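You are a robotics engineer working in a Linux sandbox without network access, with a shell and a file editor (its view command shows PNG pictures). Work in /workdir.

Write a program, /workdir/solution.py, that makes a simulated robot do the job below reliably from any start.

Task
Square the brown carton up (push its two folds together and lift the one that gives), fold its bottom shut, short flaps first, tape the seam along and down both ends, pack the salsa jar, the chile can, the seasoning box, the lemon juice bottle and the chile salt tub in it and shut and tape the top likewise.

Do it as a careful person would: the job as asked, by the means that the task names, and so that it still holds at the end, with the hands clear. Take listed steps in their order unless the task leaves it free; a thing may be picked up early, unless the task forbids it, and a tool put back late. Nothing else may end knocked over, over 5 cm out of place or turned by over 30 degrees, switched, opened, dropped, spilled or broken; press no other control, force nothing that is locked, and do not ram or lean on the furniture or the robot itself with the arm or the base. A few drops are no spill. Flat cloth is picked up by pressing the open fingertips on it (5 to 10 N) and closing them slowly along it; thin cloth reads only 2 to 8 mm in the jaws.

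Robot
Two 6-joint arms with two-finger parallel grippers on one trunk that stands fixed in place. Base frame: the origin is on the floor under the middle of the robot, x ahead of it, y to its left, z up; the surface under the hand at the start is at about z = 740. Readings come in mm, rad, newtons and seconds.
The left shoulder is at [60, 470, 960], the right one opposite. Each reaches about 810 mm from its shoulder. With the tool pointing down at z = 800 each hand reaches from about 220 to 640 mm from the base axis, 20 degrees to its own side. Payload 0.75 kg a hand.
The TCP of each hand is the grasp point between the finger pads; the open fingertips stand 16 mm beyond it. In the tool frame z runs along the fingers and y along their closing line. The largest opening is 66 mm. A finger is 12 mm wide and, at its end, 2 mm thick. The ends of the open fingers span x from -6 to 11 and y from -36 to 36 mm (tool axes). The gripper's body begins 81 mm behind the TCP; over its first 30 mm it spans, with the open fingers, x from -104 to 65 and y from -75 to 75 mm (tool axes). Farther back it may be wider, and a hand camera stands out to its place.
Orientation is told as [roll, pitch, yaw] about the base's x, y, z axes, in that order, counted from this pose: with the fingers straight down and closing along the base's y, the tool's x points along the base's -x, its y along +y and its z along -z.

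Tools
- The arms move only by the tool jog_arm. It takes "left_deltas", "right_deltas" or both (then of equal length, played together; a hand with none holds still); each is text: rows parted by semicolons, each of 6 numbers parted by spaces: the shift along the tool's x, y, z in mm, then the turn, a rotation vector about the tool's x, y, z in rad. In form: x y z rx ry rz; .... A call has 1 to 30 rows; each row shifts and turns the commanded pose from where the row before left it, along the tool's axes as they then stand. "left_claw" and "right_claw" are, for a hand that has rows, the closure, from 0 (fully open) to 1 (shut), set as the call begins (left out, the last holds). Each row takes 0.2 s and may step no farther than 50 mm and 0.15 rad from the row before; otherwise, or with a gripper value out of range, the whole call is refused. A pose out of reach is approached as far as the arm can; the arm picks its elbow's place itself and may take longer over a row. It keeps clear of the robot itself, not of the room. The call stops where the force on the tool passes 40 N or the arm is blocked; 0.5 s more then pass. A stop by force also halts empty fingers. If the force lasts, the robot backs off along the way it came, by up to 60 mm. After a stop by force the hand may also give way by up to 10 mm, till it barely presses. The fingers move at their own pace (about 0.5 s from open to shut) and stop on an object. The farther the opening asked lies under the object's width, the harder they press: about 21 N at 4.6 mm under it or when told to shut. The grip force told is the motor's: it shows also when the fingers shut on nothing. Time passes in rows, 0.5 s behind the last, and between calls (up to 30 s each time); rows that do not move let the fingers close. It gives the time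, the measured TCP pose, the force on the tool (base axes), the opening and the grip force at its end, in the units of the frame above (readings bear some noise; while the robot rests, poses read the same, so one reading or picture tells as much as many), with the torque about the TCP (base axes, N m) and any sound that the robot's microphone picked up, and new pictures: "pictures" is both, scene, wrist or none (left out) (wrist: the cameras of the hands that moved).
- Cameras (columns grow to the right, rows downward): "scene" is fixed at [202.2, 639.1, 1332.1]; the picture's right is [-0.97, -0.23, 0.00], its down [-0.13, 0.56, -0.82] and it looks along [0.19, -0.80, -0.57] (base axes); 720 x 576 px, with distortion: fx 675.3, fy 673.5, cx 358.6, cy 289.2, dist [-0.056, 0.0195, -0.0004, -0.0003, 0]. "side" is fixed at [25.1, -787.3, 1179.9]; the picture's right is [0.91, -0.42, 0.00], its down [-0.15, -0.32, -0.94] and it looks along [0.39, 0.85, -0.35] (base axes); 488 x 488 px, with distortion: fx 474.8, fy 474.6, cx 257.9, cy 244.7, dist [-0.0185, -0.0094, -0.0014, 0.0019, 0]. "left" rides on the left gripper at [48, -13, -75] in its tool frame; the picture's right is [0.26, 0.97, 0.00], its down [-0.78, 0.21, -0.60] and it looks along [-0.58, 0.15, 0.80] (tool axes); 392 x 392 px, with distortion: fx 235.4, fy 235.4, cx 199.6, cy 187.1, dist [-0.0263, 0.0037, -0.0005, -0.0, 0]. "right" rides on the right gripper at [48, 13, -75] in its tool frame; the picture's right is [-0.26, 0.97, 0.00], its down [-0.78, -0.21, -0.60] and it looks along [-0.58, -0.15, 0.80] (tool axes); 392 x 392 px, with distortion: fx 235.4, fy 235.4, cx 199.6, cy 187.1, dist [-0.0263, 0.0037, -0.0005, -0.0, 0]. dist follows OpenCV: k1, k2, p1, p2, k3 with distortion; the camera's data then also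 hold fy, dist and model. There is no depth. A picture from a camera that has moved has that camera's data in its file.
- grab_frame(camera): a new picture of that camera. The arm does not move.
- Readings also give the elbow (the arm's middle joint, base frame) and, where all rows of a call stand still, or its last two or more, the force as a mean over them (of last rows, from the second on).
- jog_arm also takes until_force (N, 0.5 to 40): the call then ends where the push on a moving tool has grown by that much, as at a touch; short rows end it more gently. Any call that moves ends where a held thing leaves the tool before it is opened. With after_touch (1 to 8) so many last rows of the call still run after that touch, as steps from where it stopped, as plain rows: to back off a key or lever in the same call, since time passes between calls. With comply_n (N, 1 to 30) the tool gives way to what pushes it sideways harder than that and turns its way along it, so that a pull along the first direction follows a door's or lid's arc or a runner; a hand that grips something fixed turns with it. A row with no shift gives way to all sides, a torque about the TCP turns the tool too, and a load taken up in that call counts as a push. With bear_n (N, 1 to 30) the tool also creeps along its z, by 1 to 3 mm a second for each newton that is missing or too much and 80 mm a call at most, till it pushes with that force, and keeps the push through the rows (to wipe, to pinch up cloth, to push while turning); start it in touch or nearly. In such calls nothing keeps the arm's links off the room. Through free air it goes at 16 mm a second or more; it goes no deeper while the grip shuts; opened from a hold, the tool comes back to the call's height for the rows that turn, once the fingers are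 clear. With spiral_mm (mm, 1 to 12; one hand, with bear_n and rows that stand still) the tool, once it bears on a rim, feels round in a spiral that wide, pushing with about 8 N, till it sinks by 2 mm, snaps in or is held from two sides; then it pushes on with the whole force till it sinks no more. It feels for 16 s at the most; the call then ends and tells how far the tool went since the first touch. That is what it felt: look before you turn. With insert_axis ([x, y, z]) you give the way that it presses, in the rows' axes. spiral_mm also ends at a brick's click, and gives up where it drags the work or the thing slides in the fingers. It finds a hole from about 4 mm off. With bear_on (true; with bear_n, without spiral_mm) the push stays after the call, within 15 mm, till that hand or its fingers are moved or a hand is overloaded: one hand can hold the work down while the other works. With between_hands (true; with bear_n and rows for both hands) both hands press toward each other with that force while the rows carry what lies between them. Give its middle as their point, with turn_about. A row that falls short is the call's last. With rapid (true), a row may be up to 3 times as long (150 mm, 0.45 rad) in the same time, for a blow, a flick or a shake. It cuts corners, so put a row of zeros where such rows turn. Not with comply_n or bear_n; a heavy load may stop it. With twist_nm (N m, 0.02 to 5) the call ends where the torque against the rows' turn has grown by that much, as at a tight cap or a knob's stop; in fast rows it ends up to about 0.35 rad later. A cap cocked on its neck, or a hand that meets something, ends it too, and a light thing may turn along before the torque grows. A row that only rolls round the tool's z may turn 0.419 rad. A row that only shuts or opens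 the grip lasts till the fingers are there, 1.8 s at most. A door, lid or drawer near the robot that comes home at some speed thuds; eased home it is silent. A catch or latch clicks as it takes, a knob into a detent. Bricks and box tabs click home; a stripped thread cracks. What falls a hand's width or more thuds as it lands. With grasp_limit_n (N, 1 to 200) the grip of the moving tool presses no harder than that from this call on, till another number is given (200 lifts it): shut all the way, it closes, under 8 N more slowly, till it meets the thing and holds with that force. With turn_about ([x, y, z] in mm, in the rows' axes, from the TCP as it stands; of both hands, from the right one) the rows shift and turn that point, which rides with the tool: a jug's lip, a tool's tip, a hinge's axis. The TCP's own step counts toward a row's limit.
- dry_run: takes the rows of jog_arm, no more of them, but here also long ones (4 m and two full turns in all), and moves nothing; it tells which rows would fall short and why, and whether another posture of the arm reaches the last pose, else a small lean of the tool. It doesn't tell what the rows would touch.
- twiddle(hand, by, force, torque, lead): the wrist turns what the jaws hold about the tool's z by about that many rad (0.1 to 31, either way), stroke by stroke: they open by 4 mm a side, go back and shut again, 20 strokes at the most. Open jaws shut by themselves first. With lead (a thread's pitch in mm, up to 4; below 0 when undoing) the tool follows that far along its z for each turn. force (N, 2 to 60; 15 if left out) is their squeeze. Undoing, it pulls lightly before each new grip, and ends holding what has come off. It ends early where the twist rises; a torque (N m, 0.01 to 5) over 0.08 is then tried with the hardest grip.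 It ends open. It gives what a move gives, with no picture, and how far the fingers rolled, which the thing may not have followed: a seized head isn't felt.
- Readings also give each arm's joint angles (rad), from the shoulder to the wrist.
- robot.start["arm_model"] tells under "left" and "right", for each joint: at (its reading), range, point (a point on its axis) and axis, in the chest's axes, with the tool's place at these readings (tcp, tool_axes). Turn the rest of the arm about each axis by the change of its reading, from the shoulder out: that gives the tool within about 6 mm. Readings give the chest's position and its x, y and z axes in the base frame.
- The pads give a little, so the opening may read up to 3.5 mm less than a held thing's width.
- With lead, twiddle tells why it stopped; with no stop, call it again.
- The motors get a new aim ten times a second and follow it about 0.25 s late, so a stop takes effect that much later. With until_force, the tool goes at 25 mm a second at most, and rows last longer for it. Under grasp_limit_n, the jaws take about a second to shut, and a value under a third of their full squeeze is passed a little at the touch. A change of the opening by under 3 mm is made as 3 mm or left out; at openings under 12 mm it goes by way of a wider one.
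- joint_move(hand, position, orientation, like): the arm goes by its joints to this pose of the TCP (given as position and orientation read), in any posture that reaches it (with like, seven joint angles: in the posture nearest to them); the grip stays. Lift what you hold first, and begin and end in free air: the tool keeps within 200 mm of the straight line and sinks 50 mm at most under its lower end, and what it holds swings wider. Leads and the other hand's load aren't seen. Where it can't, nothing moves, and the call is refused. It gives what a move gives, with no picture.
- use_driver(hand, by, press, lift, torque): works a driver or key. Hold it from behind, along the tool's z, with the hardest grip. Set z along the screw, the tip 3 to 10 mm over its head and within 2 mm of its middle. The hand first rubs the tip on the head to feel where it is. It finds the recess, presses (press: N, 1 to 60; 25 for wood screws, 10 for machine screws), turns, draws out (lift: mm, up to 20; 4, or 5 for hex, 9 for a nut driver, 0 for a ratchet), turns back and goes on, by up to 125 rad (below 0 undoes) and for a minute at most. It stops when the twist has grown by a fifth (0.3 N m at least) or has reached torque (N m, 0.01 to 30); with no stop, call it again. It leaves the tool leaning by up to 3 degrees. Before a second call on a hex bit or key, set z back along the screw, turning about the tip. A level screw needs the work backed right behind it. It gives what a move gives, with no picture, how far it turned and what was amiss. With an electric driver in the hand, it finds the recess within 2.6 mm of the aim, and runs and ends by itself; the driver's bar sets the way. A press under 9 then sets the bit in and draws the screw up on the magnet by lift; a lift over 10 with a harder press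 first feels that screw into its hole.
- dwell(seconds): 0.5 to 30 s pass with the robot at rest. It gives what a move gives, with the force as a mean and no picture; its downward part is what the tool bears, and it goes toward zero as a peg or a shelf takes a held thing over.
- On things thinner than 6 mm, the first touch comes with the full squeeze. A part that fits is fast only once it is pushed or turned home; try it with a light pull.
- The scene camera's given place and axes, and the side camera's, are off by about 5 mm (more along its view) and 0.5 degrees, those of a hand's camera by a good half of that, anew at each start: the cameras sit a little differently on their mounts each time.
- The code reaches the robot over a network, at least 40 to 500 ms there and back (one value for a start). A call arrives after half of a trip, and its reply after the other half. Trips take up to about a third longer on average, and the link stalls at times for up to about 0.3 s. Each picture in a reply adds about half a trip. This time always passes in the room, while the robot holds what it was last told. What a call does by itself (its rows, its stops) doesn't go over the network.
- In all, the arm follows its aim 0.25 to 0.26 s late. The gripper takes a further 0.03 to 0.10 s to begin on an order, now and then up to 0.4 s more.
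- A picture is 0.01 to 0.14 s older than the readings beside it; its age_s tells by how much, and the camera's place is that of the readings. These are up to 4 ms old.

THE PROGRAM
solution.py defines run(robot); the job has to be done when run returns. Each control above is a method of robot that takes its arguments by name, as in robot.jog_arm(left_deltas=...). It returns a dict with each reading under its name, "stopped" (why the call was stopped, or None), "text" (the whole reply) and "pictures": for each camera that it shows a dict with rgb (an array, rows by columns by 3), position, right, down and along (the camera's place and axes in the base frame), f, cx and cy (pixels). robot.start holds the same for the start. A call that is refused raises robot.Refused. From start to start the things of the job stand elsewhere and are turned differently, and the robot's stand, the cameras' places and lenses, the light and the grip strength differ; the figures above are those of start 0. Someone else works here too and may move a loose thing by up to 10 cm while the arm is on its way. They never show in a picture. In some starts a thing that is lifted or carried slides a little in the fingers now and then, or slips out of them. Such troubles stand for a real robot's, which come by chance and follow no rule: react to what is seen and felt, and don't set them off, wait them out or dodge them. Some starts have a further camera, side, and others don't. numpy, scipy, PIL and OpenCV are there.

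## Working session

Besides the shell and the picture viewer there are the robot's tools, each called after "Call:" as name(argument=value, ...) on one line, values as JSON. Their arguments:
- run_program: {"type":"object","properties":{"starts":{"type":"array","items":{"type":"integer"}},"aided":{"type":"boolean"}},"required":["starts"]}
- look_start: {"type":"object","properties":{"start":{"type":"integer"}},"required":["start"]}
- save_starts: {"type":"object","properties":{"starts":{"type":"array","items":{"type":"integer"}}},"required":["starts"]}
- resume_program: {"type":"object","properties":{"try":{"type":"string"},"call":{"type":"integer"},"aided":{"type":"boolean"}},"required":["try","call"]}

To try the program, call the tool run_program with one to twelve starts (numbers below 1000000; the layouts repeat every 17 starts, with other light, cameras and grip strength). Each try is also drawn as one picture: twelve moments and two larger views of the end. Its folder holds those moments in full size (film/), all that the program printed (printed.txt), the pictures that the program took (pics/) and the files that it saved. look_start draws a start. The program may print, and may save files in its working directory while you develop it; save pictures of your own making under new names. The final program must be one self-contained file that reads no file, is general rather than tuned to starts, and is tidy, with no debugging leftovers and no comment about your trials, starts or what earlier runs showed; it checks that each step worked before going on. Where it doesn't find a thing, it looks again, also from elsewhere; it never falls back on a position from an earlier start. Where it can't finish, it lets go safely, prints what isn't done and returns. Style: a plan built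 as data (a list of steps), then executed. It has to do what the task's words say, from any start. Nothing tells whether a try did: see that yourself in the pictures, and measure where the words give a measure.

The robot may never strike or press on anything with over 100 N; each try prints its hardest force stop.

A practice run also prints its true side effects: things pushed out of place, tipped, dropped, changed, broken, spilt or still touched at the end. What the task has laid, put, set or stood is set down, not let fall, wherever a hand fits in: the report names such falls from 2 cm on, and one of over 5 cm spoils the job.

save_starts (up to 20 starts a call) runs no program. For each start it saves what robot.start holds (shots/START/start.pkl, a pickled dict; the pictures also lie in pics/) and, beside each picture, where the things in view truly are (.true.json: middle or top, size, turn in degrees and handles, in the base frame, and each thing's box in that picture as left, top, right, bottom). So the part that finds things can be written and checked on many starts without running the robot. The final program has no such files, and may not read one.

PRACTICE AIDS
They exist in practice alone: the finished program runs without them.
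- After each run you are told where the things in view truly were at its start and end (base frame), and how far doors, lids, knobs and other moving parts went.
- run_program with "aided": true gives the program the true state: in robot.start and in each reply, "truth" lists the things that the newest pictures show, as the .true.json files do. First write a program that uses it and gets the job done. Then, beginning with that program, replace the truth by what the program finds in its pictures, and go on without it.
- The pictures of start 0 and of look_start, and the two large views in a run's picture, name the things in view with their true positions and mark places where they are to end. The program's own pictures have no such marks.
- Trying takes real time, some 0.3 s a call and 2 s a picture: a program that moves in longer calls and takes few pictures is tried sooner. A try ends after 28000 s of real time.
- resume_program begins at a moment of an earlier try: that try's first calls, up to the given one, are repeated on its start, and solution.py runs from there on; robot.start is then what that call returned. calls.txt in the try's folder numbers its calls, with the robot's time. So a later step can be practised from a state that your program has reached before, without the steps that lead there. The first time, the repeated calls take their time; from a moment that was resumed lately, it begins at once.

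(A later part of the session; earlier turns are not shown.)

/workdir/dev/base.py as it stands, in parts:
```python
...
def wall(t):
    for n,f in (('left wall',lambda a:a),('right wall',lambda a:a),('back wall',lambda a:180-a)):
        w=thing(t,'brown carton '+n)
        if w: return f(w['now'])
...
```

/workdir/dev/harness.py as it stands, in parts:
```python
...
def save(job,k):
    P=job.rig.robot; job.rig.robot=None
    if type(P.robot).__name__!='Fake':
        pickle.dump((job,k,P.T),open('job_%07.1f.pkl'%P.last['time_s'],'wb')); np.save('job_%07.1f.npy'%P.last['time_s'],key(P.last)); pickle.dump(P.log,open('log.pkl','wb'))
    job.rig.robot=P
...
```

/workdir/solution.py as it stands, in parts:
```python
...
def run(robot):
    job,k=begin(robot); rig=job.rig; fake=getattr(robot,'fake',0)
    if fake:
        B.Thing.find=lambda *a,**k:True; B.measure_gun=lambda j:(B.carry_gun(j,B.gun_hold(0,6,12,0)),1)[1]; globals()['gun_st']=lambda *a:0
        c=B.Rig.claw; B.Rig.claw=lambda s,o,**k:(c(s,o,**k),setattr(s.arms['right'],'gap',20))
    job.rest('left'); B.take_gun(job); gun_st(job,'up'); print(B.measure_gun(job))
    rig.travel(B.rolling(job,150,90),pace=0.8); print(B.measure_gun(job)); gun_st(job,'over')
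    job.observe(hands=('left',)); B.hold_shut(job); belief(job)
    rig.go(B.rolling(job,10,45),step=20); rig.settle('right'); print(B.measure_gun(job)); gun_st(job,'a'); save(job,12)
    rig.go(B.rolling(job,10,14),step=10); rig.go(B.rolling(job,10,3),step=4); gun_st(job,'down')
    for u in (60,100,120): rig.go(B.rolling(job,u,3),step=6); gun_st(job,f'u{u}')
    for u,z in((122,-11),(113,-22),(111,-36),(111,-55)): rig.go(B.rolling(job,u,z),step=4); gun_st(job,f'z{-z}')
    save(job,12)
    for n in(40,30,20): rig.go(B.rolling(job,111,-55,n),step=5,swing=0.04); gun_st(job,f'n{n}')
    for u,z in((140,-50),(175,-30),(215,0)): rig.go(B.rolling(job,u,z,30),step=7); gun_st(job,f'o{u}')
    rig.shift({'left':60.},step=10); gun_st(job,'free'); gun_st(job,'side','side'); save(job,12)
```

```bash
cd /workdir && cat src/f_rig.py src/h_job.py
```

```text
class Arm:
    """One arm: where it truly is, and what it must be told to get somewhere in spite of sag and friction."""
    STIFFNESS = np.array([100.0, 240.0, 300.0, 100.0, 150.0, 40.0])

    def __init__(self, hand, linkage, calibration, start):
        self.hand, self.linkage, self.calibration = hand, linkage, calibration
        self.lag = np.array([[0, 2.3], [-15, 10], [-7, 8], [0, 4], [0, 4], [0, 3.5]]) / 1000
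        self.doubt = np.tile(np.diag([6e-3, 2e-3]) ** 2, (6, 1, 1))
        self.way, self.push, self.load = np.zeros(6), np.zeros(3), []
        self.note(start)
        self.aim, self.told = self.read, self.read + self.lag[:, 0]

    def note(self, reply):
        self.read = np.array(reply[f'{self.hand}_joint angles'])[Linkage.JOINTS]
        self.gap, self.grip = reply[f'{self.hand}_finger_gap'], reply[f'{self.hand}_gripper_force']
        self.force = np.array(reply.get(f'{self.hand}_mean force', reply[f'{self.hand}_wrist_force']))

    @property
    def joints(self):
        return self.read + self.calibration.zero(self.hand)

    @property
    def goal(self):
        """The true joint angles that the arm was last sent to."""
        return self.aim + self.calibration.zero(self.hand)

    @property
    def pose(self):
        return self.linkage.pose(self.joints)

    @property
    def target(self):
        return self.linkage.pose(self.goal)

    def tip(self, side=0.0):
        place, frame = self.pose
        return place + frame @ [0.0, side, 16.0]

    def row(self, q, push, limit):
        """The row that sends the arm to true joint angles, where it presses with a force."""
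        aim = q - self.calibration.zero(self.hand)
        self.way = np.clip(self.way + (aim - self.aim) / 0.0015, -1, 1)
        told = aim + self.lag[:, 0] + self.lag[:, 1] * self.way
        if push.any():
            told = told + self.linkage.jacobian(q).T @ push / 1000 / self.STIFFNESS
        before = self.linkage.pose(self.told)
        for share in (1.0, 0.9, 0.8, 0.6, 0.4, 0.2):
            reached = self.told + share * (told - self.told)
            after = self.linkage.pose(reached)
            row = np.r_[(after[0] - before[0]) @ before[1], turn_of(before[1].T @ after[1])]
            if norm(row[:3]) < 49.5 * limit and norm(row[3:]) < 0.149 * limit:
                break
        self.aim, self.told, self.push = aim, reached, push
        return ' '.join(f'{value:.5f}' for value in row)

    def learn(self):
        """Improve sag and friction from where the arm came to rest in free air."""
        for j in range(6):
            use = np.array([1.0, self.way[j]])
            self.doubt[j] += np.diag([3e-3, 2e-4]) ** 2
            gain = self.doubt[j] @ use / (use @ self.doubt[j] @ use + 1e-3 ** 2)
            self.lag[j] += gain * (self.told[j] - self.read[j] - use @ self.lag[j])
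            self.doubt[j] -= np.outer(gain, use @ self.doubt[j])
        self.lag[:, 1] = np.clip(self.lag[:, 1], 0.001, 0.016)

    def halt(self):
        """After a stop the robot takes the arm's place for its aim."""
        self.aim, self.told, self.push = self.read, self.read, np.zeros(3)
        self.doubt[:, 0, 0] += 6e-3 ** 2

    def blocks(self, q=None):
        """The forearm and the hand as blocks."""
        elbow, wrist, place, frame = self.linkage.links(self.joints if q is None else q)
        parts = PALM[self.hand] + [Block((0, side * (self.gap / 2 + 12), -27), (18, 12, 43)) for side in (-1, 1)]
        limbs = [Block((a + b) / 2, (38, 38, norm(b - a) / 2 + 20), axes(b - a, x=UP + 0.01 * AHEAD), 25)
                 for a, b in ((self.linkage.shoulder, elbow), (elbow, wrist))]
        return limbs + [Block(place + frame @ part.middle, part.half, frame) for part in parts]

    def points(self, q, gap):
        """Points all over the hand and on what it carries."""
        place, frame = self.linkage.pose(q)
        return place + np.vstack([hand_points(self.hand, gap)] + self.load) @ frame.T


class Rig:
    """Both arms and the cameras. Poses are true ones, in the base frame; a station maps hands to poses."""

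    def __init__(self, robot):
        self.robot = robot
        linkages = {hand: Linkage(hand, robot.start) for hand in HANDS}
        self.calibration = Calibration(linkages)
        self.arms = {hand: Arm(hand, linkages[hand], self.calibration, robot.start) for hand in HANDS}
        self.fixed_cameras = [camera for camera in ('scene', 'side') if camera in robot.start['pictures']]
        self.things = {'ledge': [LEDGE], 'table': [Block((400, 0, TABLE_Z - 50), (900, 900, 50))]}
        self.casts = {camera: np.zeros(2) for camera in Calibration.SLOTS}
        self.heard = ''

    def note(self, reply):
        for arm in self.arms.values():
            arm.note(reply)
        self.heard += ' '.join(text for text in reply['text'].split('\n') if 'heard' in text)
        return reply

    def picture(self, camera):
        """A new picture, with what the arms cover marked."""
        reply = self.robot.grab_frame(camera=camera)
        own = self.arms.get(camera)
        picture = Picture(camera, reply['pictures'][camera], own.read if own else None, self.casts[camera])
        pose = self.calibration.camera(picture)
        for arm in self.arms.values():
            if arm is own:
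                place, frame = arm.pose
                for side in (-1, 1):
                    picture.hide(place + finger_points(arm.gap, side) @ frame.T, pose, 8)
            else:
                for block in arm.blocks():
                    picture.hide(block.corners(), pose, 4)
        return picture

    def play(self, paths, claw=None, push=None, **options):
        """Run the arms through lists of true joint angles. Tells why they were stopped, if they were."""
        count = max(len(path) for path in paths.values())
        before = {hand: self.arms[hand].push for hand in paths}
        for first in range(0, count, 30):
            call = dict(options)
            for hand, path in paths.items():
                last = np.array((push or {}).get(hand, np.zeros(3)), float)
                call[f'{hand}_deltas'] = '; '.join(
                    self.arms[hand].row(path[min(k, len(path) - 1)], last + (before[hand] - last) * max(1 - (k + 1) / min(count, 4), 0),
                                        3 if options.get('rapid') else 1) for k in range(first, min(first + 30, count)))
                if hand in (claw or {}):
                    call[f'{hand}_claw'] = float(np.clip(1 - claw[hand] / 66, 0, 1))
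            stopped = self.note(self.robot.jog_arm(**call))['stopped']
            if stopped:
                for hand in paths:
                    self.arms[hand].halt()
                require('until_force' in options, f'the arm was stopped: {stopped}')
                return stopped
        return None

    def anchor(self, hand):
        """Rows only ever shift the robot's aim; this move by the joints sets it, so that it is known."""
        arm = self.arms[hand]
        told = arm.aim + arm.lag[:, 0] + arm.lag[:, 1] * arm.way
        place, frame = arm.linkage.pose(told)
        angles = Rotation.from_matrix(frame @ TOOL_AT_REST).as_euler('xyz')
        self.note(self.robot.joint_move(hand=hand, position=place.tolist(), orientation=angles.tolist(),
                                        like=np.insert(told, 2, 0.0).tolist()))
        arm.told = told

    def joint_path(self, hand, poses, q=None):
        """The joint angles along poses, or None if the arm cannot follow them."""
        linkage, path = self.arms[hand].linkage, [self.arms[hand].goal if q is None else q]
        for pose in poses:
            q = linkage.nearest(pose, path[-1])
            if q is None or linkage.room(q - self.calibration.zero(hand)) < 0.02 or np.abs(q - path[-1]).max() > 0.6:
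                return None
            path.append(q)
        return path[1:]

    def go(self, *stations, step=30.0, swing=0.1, **options):
        """Move in straight lines through stations. `claw` maps hands to openings, `push` to forces."""
        poses = {hand: [self.arms[hand].target] for hand in stations[0]}
        for station in stations:
            count = max(len(line(poses[hand][-1], station[hand], step, swing)) for hand in poses)
            for hand, way in poses.items():
                way += line(way[-1], station[hand], count=count)
        paths = {hand: self.joint_path(hand, way[1:]) for hand, way in poses.items()}
        require(all(paths.values()), 'a pose is out of reach')
        return self.play(paths, **options)

    def shift(self, shifts, **options):
        return self.go({hand: raised(self.arms[hand].target, by) for hand, by in shifts.items()}, **options)

    def claw(self, openings, rows=1, **options):
        paths = {hand: [self.arms[hand].goal] * rows for hand in openings}
        return self.play(paths, claw=openings, push={hand: self.arms[hand].push for hand in openings}, **options)

    def settle(self, *hands, within=1.8, tries=2):
        """In free air, correct what sag and friction have left."""
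        for attempt in range(tries + 1):
            astray = []
            for hand in hands:
                arm = self.arms[hand]
                arm.learn()
                if norm(arm.pose[0] - arm.target[0]) > within and attempt < tries:
                    missing = arm.aim - arm.read
                    arm.way = np.where(np.abs(missing) > 0.0012, np.sign(missing), arm.way)
                    astray.append(hand)
            hands = astray
            if not hands:
                return
            self.play({hand: [self.arms[hand].goal] for hand in hands})

    def clearance(self, hand, path, gap, blocks):
        """The least distance between a hand and some blocks along a path."""
        points = np.vstack([self.arms[hand].points(q, gap) for q in path])
        low, high = points.min(0), points.max(0)
        least = 100.0
        for block in blocks:
            extent = np.abs(block.frame) @ block.half + least
            if (block.middle - extent < high).all() and (block.middle + extent > low).all():
                near = points[(np.abs(points - block.middle) < extent).all(1)]
                least = min(least, block.distance(near).min()) if len(near) else least
        return least

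    def obstacles(self, *but):
        return [block for name, blocks in self.things.items() if name not in but for block in blocks]

    def posture(self, hand, pose, room=0.08):
        """True joint angles for a pose with some room to the limits, or None."""
        linkage = self.arms[hand].linkage
        q = linkage.posture(pose)
        return q if q is not None and linkage.room(q - self.calibration.zero(hand)) > room else None

    def workable(self, hand, poses, gap=66.0, but=None, room=0.08):
        """How well a hand can run through poses: its least clearance (mm, up to 100), or None if it cannot."""
        q = self.posture(hand, poses[0], room)
        way = [step for a, b in zip(poses, poses[1:]) for step in line(a, b, 25, 0.12)]
        path = None if q is None else self.joint_path(hand, poses[:1] + way, q)
        if path is None or min(self.arms[hand].linkage.room(q - self.calibration.zero(hand)) for q in path) < room:
            return None
        return 100.0 if but is None else self.clearance(hand, path, gap, self.obstacles(*but))

    def effort(self, hand, pose, start=None):
        """About how many seconds a hand takes to get to a pose."""
        q = self.arms[hand].linkage.posture(pose)
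        return float(np.abs((q - (self.arms[hand].goal if start is None else start)) * [2, 2, 2, 1, 1, 1]).max())

    def sweep(self, hand, postures, pace):
        """Joint angles that run evenly from posture to posture."""
        linkage, path = self.arms[hand].linkage, []
        for a, b in zip(postures, postures[1:]):
            poses = [linkage.pose(a + (b - a) * k / 6) for k in range(7)]
            need = max(max(norm(q[0] - p[0]) / 34, norm(turn_of(p[1].T @ q[1])) / 0.115) for p, q in zip(poses, poses[1:]))
            count = int(np.ceil(max(6 * need, np.abs(b - a).max() / 0.13, 0.1) / pace))
            path += [a + (b - a) * k / count for k in range(1, count + 1)]
        return path

    def route(self, hand, pose, gap, pace, blocks):
        """A free way to a pose: the direct one if that is clear, else one that first rises."""
        arm = self.arms[hand]
        first, last = arm.goal, self.posture(hand, pose, 0.03)
        require(last is not None, 'a pose is out of reach')
        margin = min([20.0] + [0.7 * self.clearance(hand, [q], gap, blocks) - 1 for q in (first, last)])
        home = self.posture(hand, rest_pose(hand))
        ups = [[[]] + [[q] for q in (self.posture(hand, raised(end, by)) for by in (50, 110, 180)) if q is not None]
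               for end in (arm.target, pose)]
        plans = [[first] + a + middle + b + [last] for a in ups[0] for b in ups[1] for middle in ([], [home])]
        for plan in sorted(plans, key=lambda qs: sum(np.abs((b - a) * [3, 3, 3, 1, 1, 1]).max() + 0.1 for a, b in zip(qs, qs[1:]))):
            if self.clearance(hand, self.sweep(hand, plan, 1.0), gap, blocks) >= margin:
                return self.sweep(hand, plan, pace)
        raise Trouble(f'no free way for the {hand} hand')

    def travel(self, station, claw=None, pace=1.9, within=None):
        """Move through free air to a station, round whatever is known to be in the way."""
        gaps = {hand: max(self.arms[hand].gap, (claw or {}).get(hand, 0)) for hand in station}
        others = {hand: [] if OTHER[hand] in station else self.arms[OTHER[hand]].blocks() for hand in station}
        paths = {hand: self.route(hand, pose, gaps[hand], pace, self.obstacles() + others[hand]) for hand, pose in station.items()}
        if len(paths) == 2:
            pairs = [[paths[hand][min(k, len(paths[hand]) - 1)] for hand in HANDS] for k in range(max(map(len, paths.values())))]
            apart = [self.clearance('left', [a], gaps['left'], self.arms['right'].blocks(b)) for a, b in pairs]
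            if min(apart) < min(30, apart[0] - 2, apart[-1] - 2):
                self.travel({'right': rest_pose('right')}, None, pace)
                for hand in HANDS:
                    self.travel({hand: station[hand]}, claw, pace, within)
                return
        rest = int(pace > 1)
        self.play({hand: path + path[-1:] * rest for hand, path in paths.items()}, claw, **({'rapid': True} if rest else {}))
        self.settle(*station, within=within or 0, tries=2 if within else 0)


def rest_pose(hand):
    """Where a hand waits, clear of the work."""
    return np.array([270.0, -SIDE[hand] * 330.0, 1060.0]), axes(-UP, x=-AHEAD)


def view_pose(hand, place, at, side):
    """The tool's pose at a place whose camera, on the given side of the hand, sees a point clear of the fingers."""
    seat, sight = np.array([48.0, 13.0 * SIDE[hand], -75.0]), axes([-0.31, -0.08 * SIDE[hand], 0.95], x=AHEAD)
    place, frame = np.array(place, float), np.zeros((3, 3))
    for _ in range(3):
        frame = axes(at - place - frame @ seat, x=side) @ sight.T
    return place, frame
class Job:
    """What is known of the things on the table, and the rig that works on them."""

    def __init__(self, robot):
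        self.rig = Rig(robot)
        self.arms = self.rig.arms
        self.carton, self.gun, self.groceries = None, tape_gun(), {thing.name: thing for thing in groceries()}
        self.pictures, self.site = [], None

    def views(self, pictures):
        return [(picture, self.rig.calibration.camera(picture)) for picture in pictures]

    def look(self, station):
        """Pictures by the hands of a station."""
        self.rig.travel(station, claw={hand: 66 for hand in station})
        return [self.rig.picture(hand) for hand in station]

    def rest(self, *hands):
        self.rig.travel({hand: rest_pose(hand) for hand in hands or HANDS})

    def note(self, thing):
        self.rig.things[thing.name] = thing.blocks()

    def believe(self, carton):
        self.carton = carton
        self.rig.things['carton'] = carton.blocks()

    def viewpoint(self, hand, at, distance=290.0, azimuths=(60, 90, 120), elevations=(55, 68)):
        """A pose near the present one from which a hand's camera sees a point; azimuths count toward its side."""
        rig, found = self.rig, []
        for azimuth, elevation, side in itertools.product(azimuths, elevations, range(0, 360, 45)):
            pose = view_pose(hand, at + distance * mix(heading(-SIDE[hand] * azimuth), UP, elevation), at, heading(side))
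            if rig.posture(hand, pose, 0.15) is not None:
                found.append((rig.effort(hand, pose), pose))
        for _, pose in sorted(found, key=lambda one: one[0]):
            if rig.workable(hand, [pose], but=()) > 30:
                return pose
        raise Trouble(f'the {hand} hand cannot get a view')

    def locate(self, pictures, angles, reach, tilt=False):
        """The fit of the carton to pictures; `angles` gives the range of each angle that is not known."""
        views, carton = self.views(pictures), self.carton
        if reach > 40:
            carton = search(views, carton, reach, 32, 8.0)[0]
        spread = {'x': 10, 'y': 10, 'yaw': 4, **({'z': 5, 'roll': 4, 'pitch': 4} if tilt else {})}
        for attempt in range(2):
            if attempt == 0 and reach:
                carton = search(views, carton, min(reach, 24), 10, 4.0)[0]
            for name, (low, high) in angles.items():
                carton = scan(views, carton, name, np.arange(low, high + 1, 3.0 if name == 'walls' else 4.0))
            fit = Fit(self.rig.calibration, pictures, carton, {**spread, **dict.fromkeys(angles, 6)}).refine()
            carton = fit.carton
            if not angles:
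                break
        return fit

    def observe(self, angles=None, hands=HANDS, reach=24, tilt=False, **where):
        """Look at the carton with the hands' cameras and bring what is believed of it up to date."""
        angles, pictures = angles or {}, []
        for distance, reach in ((290, reach), (350, 130)):
            pictures += self.look({hand: self.viewpoint(hand, self.carton.middle, distance, **where) for hand in hands})
            pictures += [self.rig.picture(camera) for camera in self.rig.fixed_cameras if reach > 40]
            fit = self.locate(pictures, angles, reach, tilt)
            if fit.score() > 0.42 and fit.counts.sum() > 60:
                self.believe(fit.carton)
                return fit
        raise Trouble('the carton is not where it should be')

    def seek(self, thing, near=None, floor=TABLE_Z):
        """Look for a thing again, from ever more places."""
        taken = [block for other in [self.gun, *self.groceries.values()] if other is not thing and other.foot is not None
                 for block in other.blocks()]
        spots = [(430, 200), (430, -150), (560, 200), (560, -150), (280, 280), (300, -330)]
        pictures = [self.rig.picture(camera) for camera in self.rig.fixed_cameras]
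        for at in ([] if near is None else [near] * 2) + [np.array([*spot, TABLE_Z]) for spot in spots]:
            hand = 'left' if at[1] > -20 else 'right'
            azimuths = (90, 130, 170) if len(pictures) % 2 else (50, 90, 130)
            pictures += self.look({hand: self.viewpoint(hand, at, 300, azimuths)})
            if any(thing.find(self.views(pictures), z, taken=taken) for z in {floor, TABLE_Z}):
                self.note(thing)
                return
            if hand == 'right':
                self.rest(hand)
        raise Trouble(f'the {thing.name} was not found')


def mirrored(hand, place, at, side):
    """A view that is given for the left hand, for either hand."""
    flip = np.array([1, -SIDE[hand], 1])
    return view_pose(hand, place * flip, np.array([*at, TABLE_Z]) * flip, heading(side) * flip)


def balance_colours(job):
    """Take each camera's colour cast from how it shows the flat carton."""
    points = job.carton.middle + Block((0, 0, 0), (150, 100, 5)).skin(20) @ job.carton.frame.T
    for camera, cast in job.rig.casts.items():
        tones = [np.empty((0, 3))]
        for picture, pose in job.views(picture for picture in job.pictures if picture.camera == camera):
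            pixels, depth = picture.project(points, pose)
            tones.append(picture.sample(picture.tones, pixels[None])[0][picture.shows(pixels, depth)])
        if len(np.vstack(tones)) > 60:
            cast[:] = np.clip(np.median(np.vstack(tones), axis=0)[1:] - [0.24, 0.38], -0.08, 0.08)


def find_flat_carton(job, pictures):
    """The best fit of the flat carton to pictures whose cameras may be some degrees off."""
    guesses = [search([view], flat_carton((350, -60), -90), (130, 200), 48, 8.0) for view in job.views(pictures)]
    guesses.sort(key=lambda guess: -sum(score for other, score in guesses + [guess] if norm(other.middle - guess[0].middle) < 45))
    fits = []
    for guess, _ in guesses[:3]:
        fits.append(Fit(job.rig.calibration, job.pictures, guess, {'x': 25, 'y': 25, 'yaw': 5}).from_afar())
        if fits[-1].score() > 0.5:
            break
    return max(fits, key=Fit.score)


def survey(job):
    """Look over the table, find the flat carton, and learn from its edges what the readings are off by."""
    rig = job.rig
    rig.things['unknown'] = [Block((450, 0, TABLE_Z), (300, 500, 90)), Block((700, 0, 900), (90, 500, 200))]
    for hand in HANDS:
        rig.anchor(hand)
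    job.pictures = job.look({hand: mirrored(hand, (330, 300, 1040), (540, 170), 0) for hand in HANDS})
    over = job.look({hand: mirrored(hand, (250, 170, 1090), (420, 40), 0) for hand in HANDS})
    over += job.look({hand: mirrored(hand, (230, 360, 1070), (370, at), 0) for hand, at in (('left', 200), ('right', 290))})
    fixed = [rig.picture(camera) for camera in rig.fixed_cameras]
    job.pictures += over + fixed
    fit = find_flat_carton(job, over[:2] + fixed)
    require(fit.score() > 0.35, 'the flat carton was not found')
    middle = fit.carton.middle
    for hand in HANDS[::-1]:
        flip = np.array([1, -SIDE[hand], 1])
        for place, side in (((30, 90, 170), 45), ((-90, 90, 170), 0), ((-90, 100, 160), 135), ((30, 90, 160), 225), ((-90, 260, 240), 270)):
            pose = view_pose(hand, middle + place * flip, middle, heading(side) * flip)
            if (rig.workable(hand, [pose], but=(), room=0.12) or 0) > 20:
                job.pictures += job.look({hand: pose})
    fit = Fit(rig.calibration, job.pictures, fit.carton, {'x': 25, 'y': 25, 'yaw': 5}).from_afar()
    require(fit.score() > 0.45, 'the edges of the flat carton do not fit')
    fit.keep()
    job.believe(fit.carton)
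    balance_colours(job)


def find_things(job):
    """Find the tape gun and the groceries."""
    views, taken = job.views(job.pictures), []
    for thing in [job.gun, *job.groceries.values()]:
        if not thing.find(views[:8] if thing is job.gun else views, taken=taken):
            job.seek(thing)
        job.note(thing)
        taken += thing.blocks()
    behind = max(thing.foot[0] for thing in job.groceries.values())
    job.rig.things['unknown'] = [Block((behind + 150, 0, 960), (70, 500, 130)), Block((behind + 130, 0, 800), (70, 500, 60))]
    roll = job.gun.blocks()[1].middle
    job.site = np.array([302.0, np.clip(roll[1] + 410, 95, 140), TABLE_Z])
    job.pictures = []
```

```bash
cd /workdir && cat src/k_fold.py src/i_carry.py src/z_plan.py; ls runs/082_start7 runs/082_start7/film; cat runs/082_start7/printed.txt
```

```text
BENCH = np.array([305.0, -40.0, 0.0])


def standing(carton):
    """The middle of a standing carton, and the ways along its seam to the right and across it to the far side."""
    along = unit(level(carton.frame[:, 0]))
    along = along * -np.sign(along[1])
    return carton.middle, along, cross(UP, along)


def upper_flap(carton, toward):
    """The name of the flap at the upper end of the wall that faces some way."""
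    wall = WALLS[int(np.argmax(carton.plates()[1][:4, :, 2] @ toward))]
    return f"{wall} {'top' if carton.frame[2, 1] > 0 else 'bottom'}"


def upper_flaps(carton, way):
    return [upper_flap(carton, side * way) for side in (-1, 1)]


def stand_up(job):
    """Take the lying carton by its upper bottom flap and stand it on its top flaps."""
    rig, arm = job.rig, job.arms['right']
    for attempt in range(3):
        _, along, far = front_wall(job.carton)
        pinch, walls = job.carton.plates()[0][2] - 93 * far, job.carton.angles['walls']
        goal = Carton(BENCH + (TABLE_Z + 123.5) * UP, axes(AHEAD, x=heading(-90)), job.carton.angles)
        end = goal.plates()[0][2] + 93 * UP

        def frame(pitch, along):
            far = cross(UP, along)
            return axes(mix(mix(far, -UP, pitch), -along, 25), y=-mix(UP, far, pitch))

        first, last = frame(25, along), frame(90, heading(-90))
        lifted, top = pinch + 90 * far + 90 * UP, level(end) + 1025 * UP
        rig.travel({'left': rest_pose('left'), 'right': backed(tip_at(pinch, first), 62)}, claw={'right': 66}, within=3)
        rig.go({'right': tip_at(pinch, first)}, step=15)
        rig.claw({'right': 0}, rows=2)
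        if arm.gap > 1.0:
            rig.go({'right': tip_at(lifted, first)}, {'right': tip_at(level(lifted + top) / 2 + 1025 * UP, frame(55, heading(-90)))},
                   {'right': tip_at(top, last)}, {'right': tip_at(end + 14 * UP, last)}, step=16, swing=0.08)
            rig.go({'right': tip_at(end - 2 * UP, last)}, step=5)
            job.believe(goal)
        rig.claw({'right': 50})
        rig.go({'right': backed(arm.target, 65)}, step=20)
        job.observe({'walls': (walls - 15, walls + 15)})
        if job.carton.frame[2, 1] < -0.9:
            return
    raise Trouble('the carton could not be stood up')


def tucking(carton, inward, height, lean, gap=66.0):
    """Both hands' inner fingertips, so far inside the short walls and so high over the short flaps' hinges."""
    middle, along, far = standing(carton)
    station = {}
    for hand, side in SIDE.items():
        frame = leaning(-side * along, lean, -far)
        point = middle + side * (105 - inward) * along + (49 + height) * UP
        station[hand] = tip_at(point, frame, np.sign(frame[:, 1] @ along) * -side * (gap / 2 + 1))
    return station


def fold_short_flaps(job):
    """Push the short flaps into the empty carton and crease them against their walls, so that they stay shut."""
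    rig = job.rig
    for attempt in range(3):
        carton = job.carton
        flaps = upper_flaps(carton, standing(carton)[1])
        way = [(-25, 60, 35), (5, 56, 35), (25, 50, 32), (42, 33, 28), (48, 5, 25), (46, -15, 25), (42, -30, 25)]
        rig.travel(tucking(carton, -25, 105, 35), claw=dict.fromkeys(HANDS, 66), within=4)
        rig.go(*[tucking(carton, *point) for point in way], step=10)
        for gap in (54, 42, 29):
            rig.go(tucking(carton, 42 - 0.9 * (66 - gap), -30 - 0.2 * (66 - gap), 25, gap), step=6, claw=dict.fromkeys(HANDS, gap))
        rig.go(tucking(carton, 42, -30, 25), step=8, claw=dict.fromkeys(HANDS, 66))
        rig.go(tucking(carton, 46, 5, 25), tucking(carton, 46, 100, 25), step=14)
        job.believe(carton.changed({'walls': 89 - carton.angles['walls'], **dict(zip('xy', (carton.angles['walls'] - 89) * -1.2 * carton.frame[:2, 0]))})
                    .set(dict.fromkeys(flaps, 94.0)))
        job.observe({'walls': (75, 100), **dict.fromkeys(flaps, (20, 120))})
        if min(job.carton.angles[flap] for flap in flaps) > 78:
            return
    raise Trouble('the short flaps do not stay down')


def on_long_flap(carton, hand, angle, radius, off=0.0):
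    """A point on the long flap that a hand works on (the right one has the far flap), and the way along that flap."""
    middle, _, far = standing(carton)
    out = SIDE[hand] * far
    away = mix(UP, -out, angle)
    return middle + 53 * UP + 71.5 * out + radius * away + off * mix(out, UP, angle), away


def pinching(carton, hand, angle, back=0.0):
    """A hand's grip on the corner of its long flap."""
    (point, away), side = on_long_flap(carton, hand, angle, 54), SIDE[hand] * standing(carton)[1]
    return backed(tip_at(point + 74 * side, axes(mix(-away, -side, 55), x=SIDE[hand] * away)), back)


def long_flaps(carton):
    return dict(zip(HANDS, upper_flaps(carton, standing(carton)[2])))


def start_long_flaps(job):
    """Roll the long flaps inward by their corners, so that they keep a slant."""
    rig = job.rig
    for attempt in range(3):
        carton, flaps = job.carton, long_flaps(job.carton)
        begin = {hand: min(carton.angles[flaps[hand]], 35) for hand in HANDS}

        def grips(angle, share=1.0, back=0.0):
            return {hand: pinching(carton, hand, begin[hand] + (angle - begin[hand]) * share, back) for hand in HANDS}

        rig.travel(grips(0, 0, 65), claw=dict.fromkeys(HANDS, 50), within=3)
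        rig.go(grips(0, 0), step=16)
        rig.claw(dict.fromkeys(HANDS, 0), rows=2)
        rig.go(grips(54, 0.35), grips(54, 0.7), grips(54), grips(54), grips(30), step=8, swing=0.08)
        rig.claw(dict.fromkeys(HANDS, 30))
        rig.go(grips(27, 1, 70), step=16)
        job.believe(carton.set(dict.fromkeys(flaps.values(), 25.0)))
        job.observe(dict.fromkeys(flaps.values(), (-12, 60)))
        if min(job.carton.angles[flap] for flap in flaps.values()) > 16:
            return
    raise Trouble('the long flaps could not be started')


def creasing(carton, hand, angle, off=7.0):
    """A hand's shut fingertips on the outside of its long flap."""
    _, along, far = standing(carton)
    point = on_long_flap(carton, hand, angle, 55, off)[0] + 8 * SIDE[hand] * along
    return tip_at(point, leaning(-SIDE[hand] * along, 41, -far))


def fold_long_flaps(job):
    """Press both long flaps down at once, so that they stay half shut."""
    rig = job.rig
    for attempt in range(3):
        carton, flaps, far = job.carton, long_flaps(job.carton), standing(job.carton)[2]
        begin = {hand: carton.angles[flaps[hand]] for hand in HANDS}
        rig.travel({hand: raised(creasing(carton, hand, begin[hand], 20), 40.0) for hand in HANDS}, claw=dict.fromkeys(HANDS, 0), within=2.5)
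        rig.go(*[{hand: creasing(carton, hand, begin[hand], off) for hand in HANDS} for off in (20, 7)], step=12)
        for angle in (42, 60, 76, 91):
            rig.go({hand: creasing(carton, hand, max(angle, begin[hand])) for hand in HANDS}, step=5,
                   push={hand: -9.0 * mix(SIDE[hand] * far, UP, angle) for hand in HANDS})
        rig.shift({hand: 75 * UP + 35 * SIDE[hand] * far for hand in HANDS}, step=14)
        job.believe(carton.set(dict.fromkeys(flaps.values(), 50.0)))
        job.observe(dict.fromkeys(flaps.values(), (0, 85)))
        if min(job.carton.angles[flap] for flap in flaps.values()) > 40:
            return
    raise Trouble('the long flaps do not stay folded')


def holding(carton, at, height, across=0.0):
    """The left hand's open fingertips on either side of the seam."""
    middle, along, far = standing(carton)
    return tip_at(middle + at * along + across * far + (56 + height) * UP, leaning(along, 35, along))


def hold_shut(job):
    """Press both long flaps down with the left hand, which stays there."""
    rig, carton = job.rig, job.carton
    rig.travel({'left': holding(carton, -72, 75)}, claw={'left': 66}, within=2.5)
    rig.go({'left': holding(carton, -72, 30)}, step=12)
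    rig.go({'left': holding(carton, -72, 4)}, step=6, push={'left': -16.0 * UP})
    job.believe(carton.set(dict.fromkeys(long_flaps(carton).values(), 90.0)))
def grasps(thing, leans, tilt=0):
    """Poses that take an upright thing from above. A lean above 0 has the camera low; a tilt has one finger low."""
    depth = 36.0 if thing.parts[-1][0] == 'green' else 18.0
    closings = (thing.yaw + 90, thing.yaw - 90) if thing.period else range(0, 360, 20)
    return [(thing.foot + (thing.height - depth) * UP,
             axes(mix(-UP, -heading(closing + 90), lean), y=heading(closing)) @ about(0, rad(tilt)))
            for closing in closings for lean in leans]


def best_grasp(job, thing, hands, leans):
    """The hand and pose that take a thing with the most room around, and that room."""
    rig, found = job.rig, []
    for tilts in ((0,), (-9, 9), (-15, 15)):
        for hand, pose in itertools.product([] if found else hands, [pose for tilt in tilts for pose in grasps(thing, leans, tilt)]):
            if rig.posture(hand, pose, 0.15) is not None:
                room = rig.workable(hand, [backed(pose, 75), pose, raised(pose, 60)], but=(thing.name, 'table', 'carton'), room=0.12)
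                cost = 1.5 * rig.effort(hand, pose) + 20 * (1 + pose[1][2, 2]) + 4 * (SIDE[hand] * thing.foot[1] > 0)
                found += [] if room is None else [(min(room, 16) - cost, room, hand, pose)]
    require(found, f'the {thing.name} is out of reach')
    _, room, hand, pose = max(found, key=lambda one: one[0])
    return hand, pose, room


def pick(job, thing, choose):
    """Take a thing in the grasp that `choose` gives, looking at it last thing before. Returns the hand."""
    rig = job.rig
    for attempt in range(5):
        hand, pose = choose()
        arm, before, yaw = job.arms[hand], thing.foot, thing.yaw
        if norm(job.arms[OTHER[hand]].pose[0] - pose[0]) < 300:
            job.rest(OTHER[hand])
        if not thing.find(job.views(job.look({hand: backed(pose, 75)})), before[2], near=before):
            job.seek(thing, before, before[2])
            continue
        job.note(thing)
        swing = wrap(thing.yaw - yaw, 180)
        if norm(thing.foot - before) > 12 or abs(swing) > 12:
            continue
        pose = pose[0] + thing.foot - before, about(2, rad(swing)) @ pose[1]
        rig.go({hand: backed(pose, 48)})
        rig.settle(hand, within=1.5)
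        rig.go({hand: pose}, step=14)
        rig.claw({hand: 0}, rows=2)
        if abs(arm.gap - thing.grip + 2) < 7:
            place, frame = arm.pose
            frame = axes(cross(frame[:, 0], cross(UP, frame[:, 0]) * np.sign(frame[:, 1] @ cross(UP, frame[:, 0]))), x=frame[:, 0])
            thing.hold = (thing.foot - place) @ frame, frame.T @ about(2, rad(thing.yaw))
            arm.load = [(block.skin(16) - place) @ frame for block in thing.blocks()]
            del rig.things[thing.name]
            return hand
        rig.go({hand: pose}, {hand: pose}, {hand: backed(pose, 90)}, claw={hand: 66})
    raise Trouble(f'the {thing.name} could not be taken')


def carried_to(thing, foot, yaw):
    """The tool's pose that stands a held thing upright at a place."""
    frame = about(2, rad(yaw)) @ thing.hold[1].T
    return foot - frame @ thing.hold[0], frame


def holds(job, hand, thing):
    """Whether a hand still has a thing; if not, it is looked for where it fell."""
    arm = job.arms[hand]
    if arm.gap > thing.grip - 14:
        return True
    arm.load = []
    job.rig.shift({hand: 40.0}, claw={hand: 66})
    under = level(arm.pose[0]) + TABLE_Z * UP
    job.seek(thing, under, LEDGE_Z)
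    return False


def put(job, hand, thing, foot, yaw, gap=66.0):
    """Set a held thing down from just above its place, and leave it."""
    rig, pose = job.rig, carried_to(thing, foot, yaw)
    rig.go({hand: raised(pose, 14.0)}, step=22)
    rig.go({hand: pose}, step=5, push={hand: -2.0 * UP})
    rig.go({hand: pose}, claw={hand: gap})
    thing.foot, thing.yaw, job.arms[hand].load = foot, yaw, []
    rig.go({hand: backed(pose, 70)}, step=25)
    job.note(thing)


def parking_place(job, hand, thing):
    """A free place on the ledge beside the robot, and the yaw that a held thing is to have there."""
    rig, found = job.rig, []
    others = [other.foot for other in job.groceries.values() if other is not thing]
    for x, y, swing in itertools.product((105, 15, -75), range(190, 331, 35), range(-180, 180, 30)):
        foot = np.array([x, -SIDE[hand] * y, LEDGE_Z])
        pose = carried_to(thing, foot, thing.yaw + swing)
        if all(norm(level(foot - other)) > 88 for other in others) and rig.posture(hand, pose, 0.2) is not None:
            found.append((rig.effort(hand, pose) + abs(x - 105) / 200, foot, thing.yaw + swing, pose))
    for _, foot, yaw, pose in sorted(found, key=lambda one: one[0]):
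        if (rig.workable(hand, [raised(pose, 30.0), pose, backed(pose, 70)], but=('ledge',), room=0.15) or 0) > 12:
            return foot, yaw
    raise Trouble(f'there is no room to put the {thing.name} aside')


def work_space(job):
    """Blocks that the carton and the hands will pass through."""
    start, end = job.carton, flat_carton(job.site + 70 * heading(-90), -90)
    sweep = [Block(start.middle + (end.middle - start.middle) * k, (190, 140, 50),
                   about(2, rad(-90 + (1 - k) * wrap(bearing(start.frame[:, 0]) + 90)))) for k in np.linspace(0, 1, 5)]
    return sweep + [Block(job.site + [0, -60, 0], (140, 280, 100)), Block(job.site + [160, 0, 0], (85, 95, 100))]


def clear_table(job):
    """Put the groceries that stand in the way on the ledge."""
    rig, space = job.rig, work_space(job)
    for attempt in range(9):
        in_way = [thing for thing in job.groceries.values() if thing.foot[2] == TABLE_Z
                  and min(block.distance(part.skin(12)).min() for block in space for part in thing.blocks()) < 0]
        if not in_way:
            return
        leans = (-48, -40, -32, -22, -11, 0, 11, 22, 35, 48)
        options = {thing: best_grasp(job, thing, HANDS, leans) for thing in in_way}
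        thing = max(options, key=lambda one: min(options[one][2], 14) - one.foot[0] / 200)
        hand = pick(job, thing, lambda: best_grasp(job, thing, HANDS, leans)[:2])
        rig.shift({hand: 30.0}, step=12)
        if holds(job, hand, thing):
            foot, yaw = parking_place(job, hand, thing)
            rig.travel({hand: raised(carried_to(thing, foot, yaw), 30.0)}, pace=0.85)
            if holds(job, hand, thing):
                put(job, hand, thing, foot, yaw)
    raise Trouble('the table could not be cleared')
PLAN = [
    ('find the carton', survey),
    ('find the tape gun and the groceries', find_things),
    ('make room on the table', clear_table),
    ('slide the flat carton into place', straighten),
    ('lift the right fold', start_fold),
    ('push the folds together', push_folds),
    ('square the carton up', square_up),
    ('stand the carton bottom up', stand_up),
    ('fold the short bottom flaps', fold_short_flaps),
    ('start the long bottom flaps', start_long_flaps),
    ('fold the long bottom flaps', fold_long_flaps),
    ('hold the bottom shut', hold_shut),
]
runs/082_start7:
calls.txt
film
film.png
job_00393.9.npy
job_00393.9.pkl
job_00410.6.npy
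job_00410.6.pkl
job_00428.4.npy
job_00428.4.pkl
log.pkl
pics
printed.txt
solution.py

runs/082_start7/film:
00_308s.png
01_325s.png
02_325s.png
03_342s.png
04_360s.png
05_360s.png
06_380s.png
07_380s.png
08_402s.png
09_424s.png
10_424s.png
11_429s.png
state 081_start7/job_00354.0.npy 0.0
1
1
   belief C 227,-45,864 y-92 up [ 0. -1.  0.] a=89 BB=90 FB=90 LB=91 RB=92
1
   407.0 heard: rip
   415.9 heard: snap
   428.4 heard: rip
```

View /workdir/runs/082_start7/film.png

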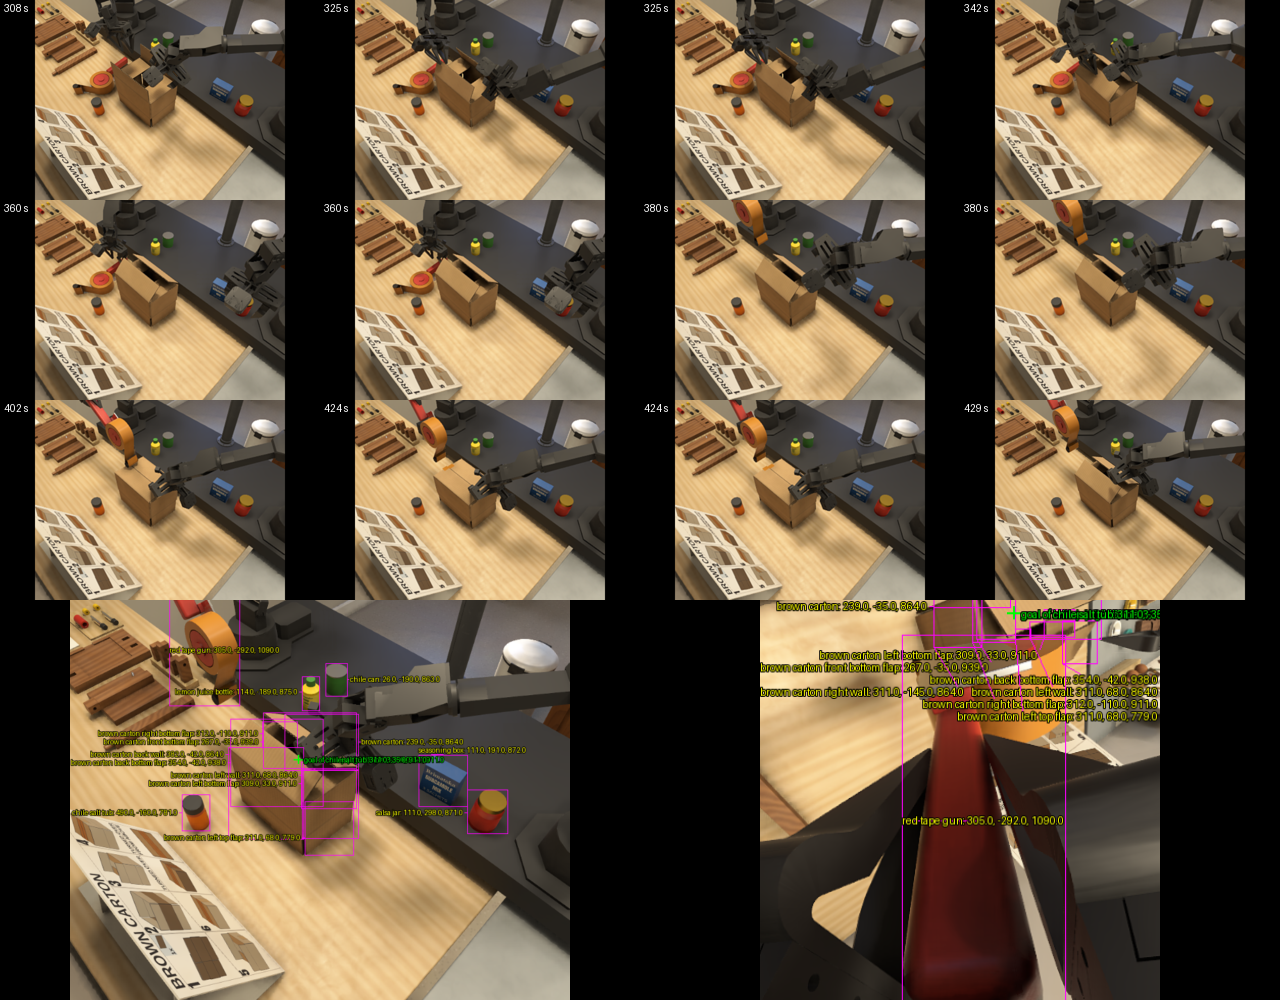

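```bash
cd /workdir && cat dev/crop.py; python3 -c "
from PIL import Image
ims=[Image.open('runs/082_start7/film/'+n) for n in ('08_402s.png','09_424s.png','11_429s.png')]
print(ims[0].size)
w,h=ims[0].size
box=(int(w*.22),int(h*.02),int(w*.62),int(h*.62))
c=[i.crop(box).resize((620,int(620*(box[3]-box[1])/(box[2]-box[0]))),Image.LANCZOS) for i in ims]
o=Image.new('RGB',(620*3,c[0].size[1]))
for k,i in enumerate(c): o.paste(i,(620*k,0))
o.save('/tmp/m.png')
"; grep -n "" runs/082_start7/calls.txt | tail -42 | cut -c1-150
```

```text
"""crop.py RUN x0 y0 x1 y1 cols name...  -> /tmp/m.png"""
import sys,glob
from PIL import Image,ImageDraw
d=glob.glob(f'/workdir/runs/{sys.argv[1]}_*')[0]; box=tuple(map(int,sys.argv[2:6])); c=int(sys.argv[6]); N=sys.argv[7:]
w=1200//c if c>1 else 800; h=int(w*(box[3]-box[1])/(box[2]-box[0]))
M=Image.new('RGB',(w*c,h*((len(N)+c-1)//c)))
for i,n in enumerate(N):
    m=Image.open(f'{d}/{n}.png').crop(box).resize((w,h),Image.LANCZOS); ImageDraw.Draw(m).text((3,3),n,fill=(0,255,255)); M.paste(m,(w*(i%c),h*(i//c)))
M.save('/tmp/m.png')
(640, 400)
206:206 349.1 s grab_frame
207:207 351.3 s jog_arm
208:208 351.6 s grab_frame
209:209 354.0 s jog_arm
210:210 356.1 s jog_arm
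211:211 358.8 s jog_arm
212:212 359.2 s grab_frame
213:213 360.4 s jog_arm
214:214 361.5 s jog_arm
215:215 363.2 s jog_arm
216:216 364.7 s jog_arm
217:217 369.4 s jog_arm
218:218 371.5 s jog_arm
219:219 373.6 s jog_arm
220:220 375.1 s jog_arm
221:221 378.3 s jog_arm
222:222 380.2 s jog_arm
223:223 380.5 s grab_frame
224:224 383.4 s jog_arm
225:225 384.5 s jog_arm
226:226 385.6 s jog_arm
227:227 387.2 s jog_arm
228:228 389.2 s jog_arm
229:229 391.8 s jog_arm
230:230 392.8 s jog_arm
231:231 393.9 s jog_arm
232:232 395.5 s jog_arm
233:233 397.0 s jog_arm
234:234 399.8 s jog_arm
235:235 402.1 s jog_arm
236:236 403.7 s jog_arm
237:237 405.4 s jog_arm
238:238 407.0 s jog_arm
239:239 408.7 s jog_arm
240:240 410.6 s jog_arm
241:241 413.2 s jog_arm
242:242 415.9 s jog_arm
243:243 418.6 s jog_arm
244:244 421.6 s jog_arm
245:245 423.7 s jog_arm
246:246 426.2 s jog_arm
247:247 428.4 s jog_arm
```

View /tmp/m.png

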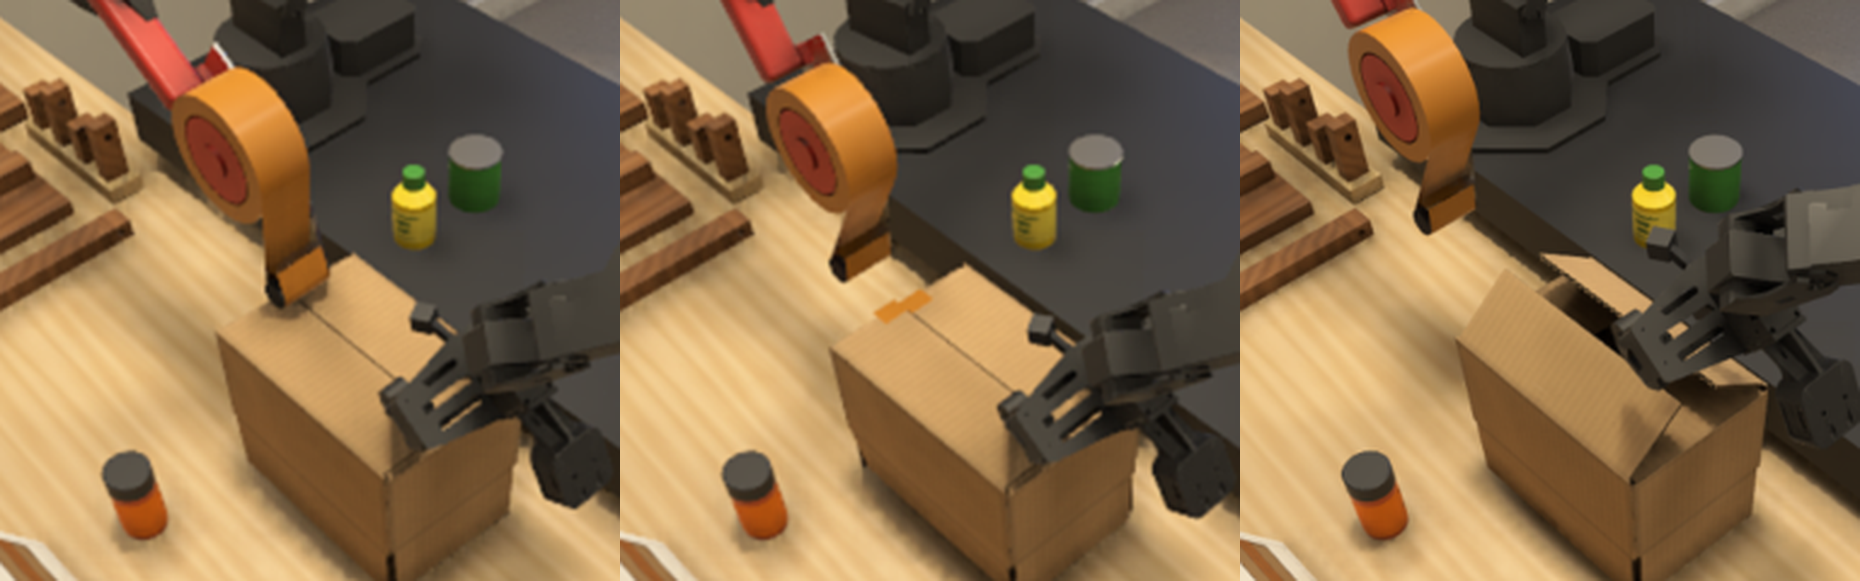

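```bash
cd /workdir
sed -i "s/fake=getattr(robot,'fake',0)/fake=type(robot).__name__=='Fake'/" solution.py && grep -n fake= solution.py
```

```text
4:    job,k=begin(robot); rig=job.rig; fake=type(robot).__name__=='Fake'
```

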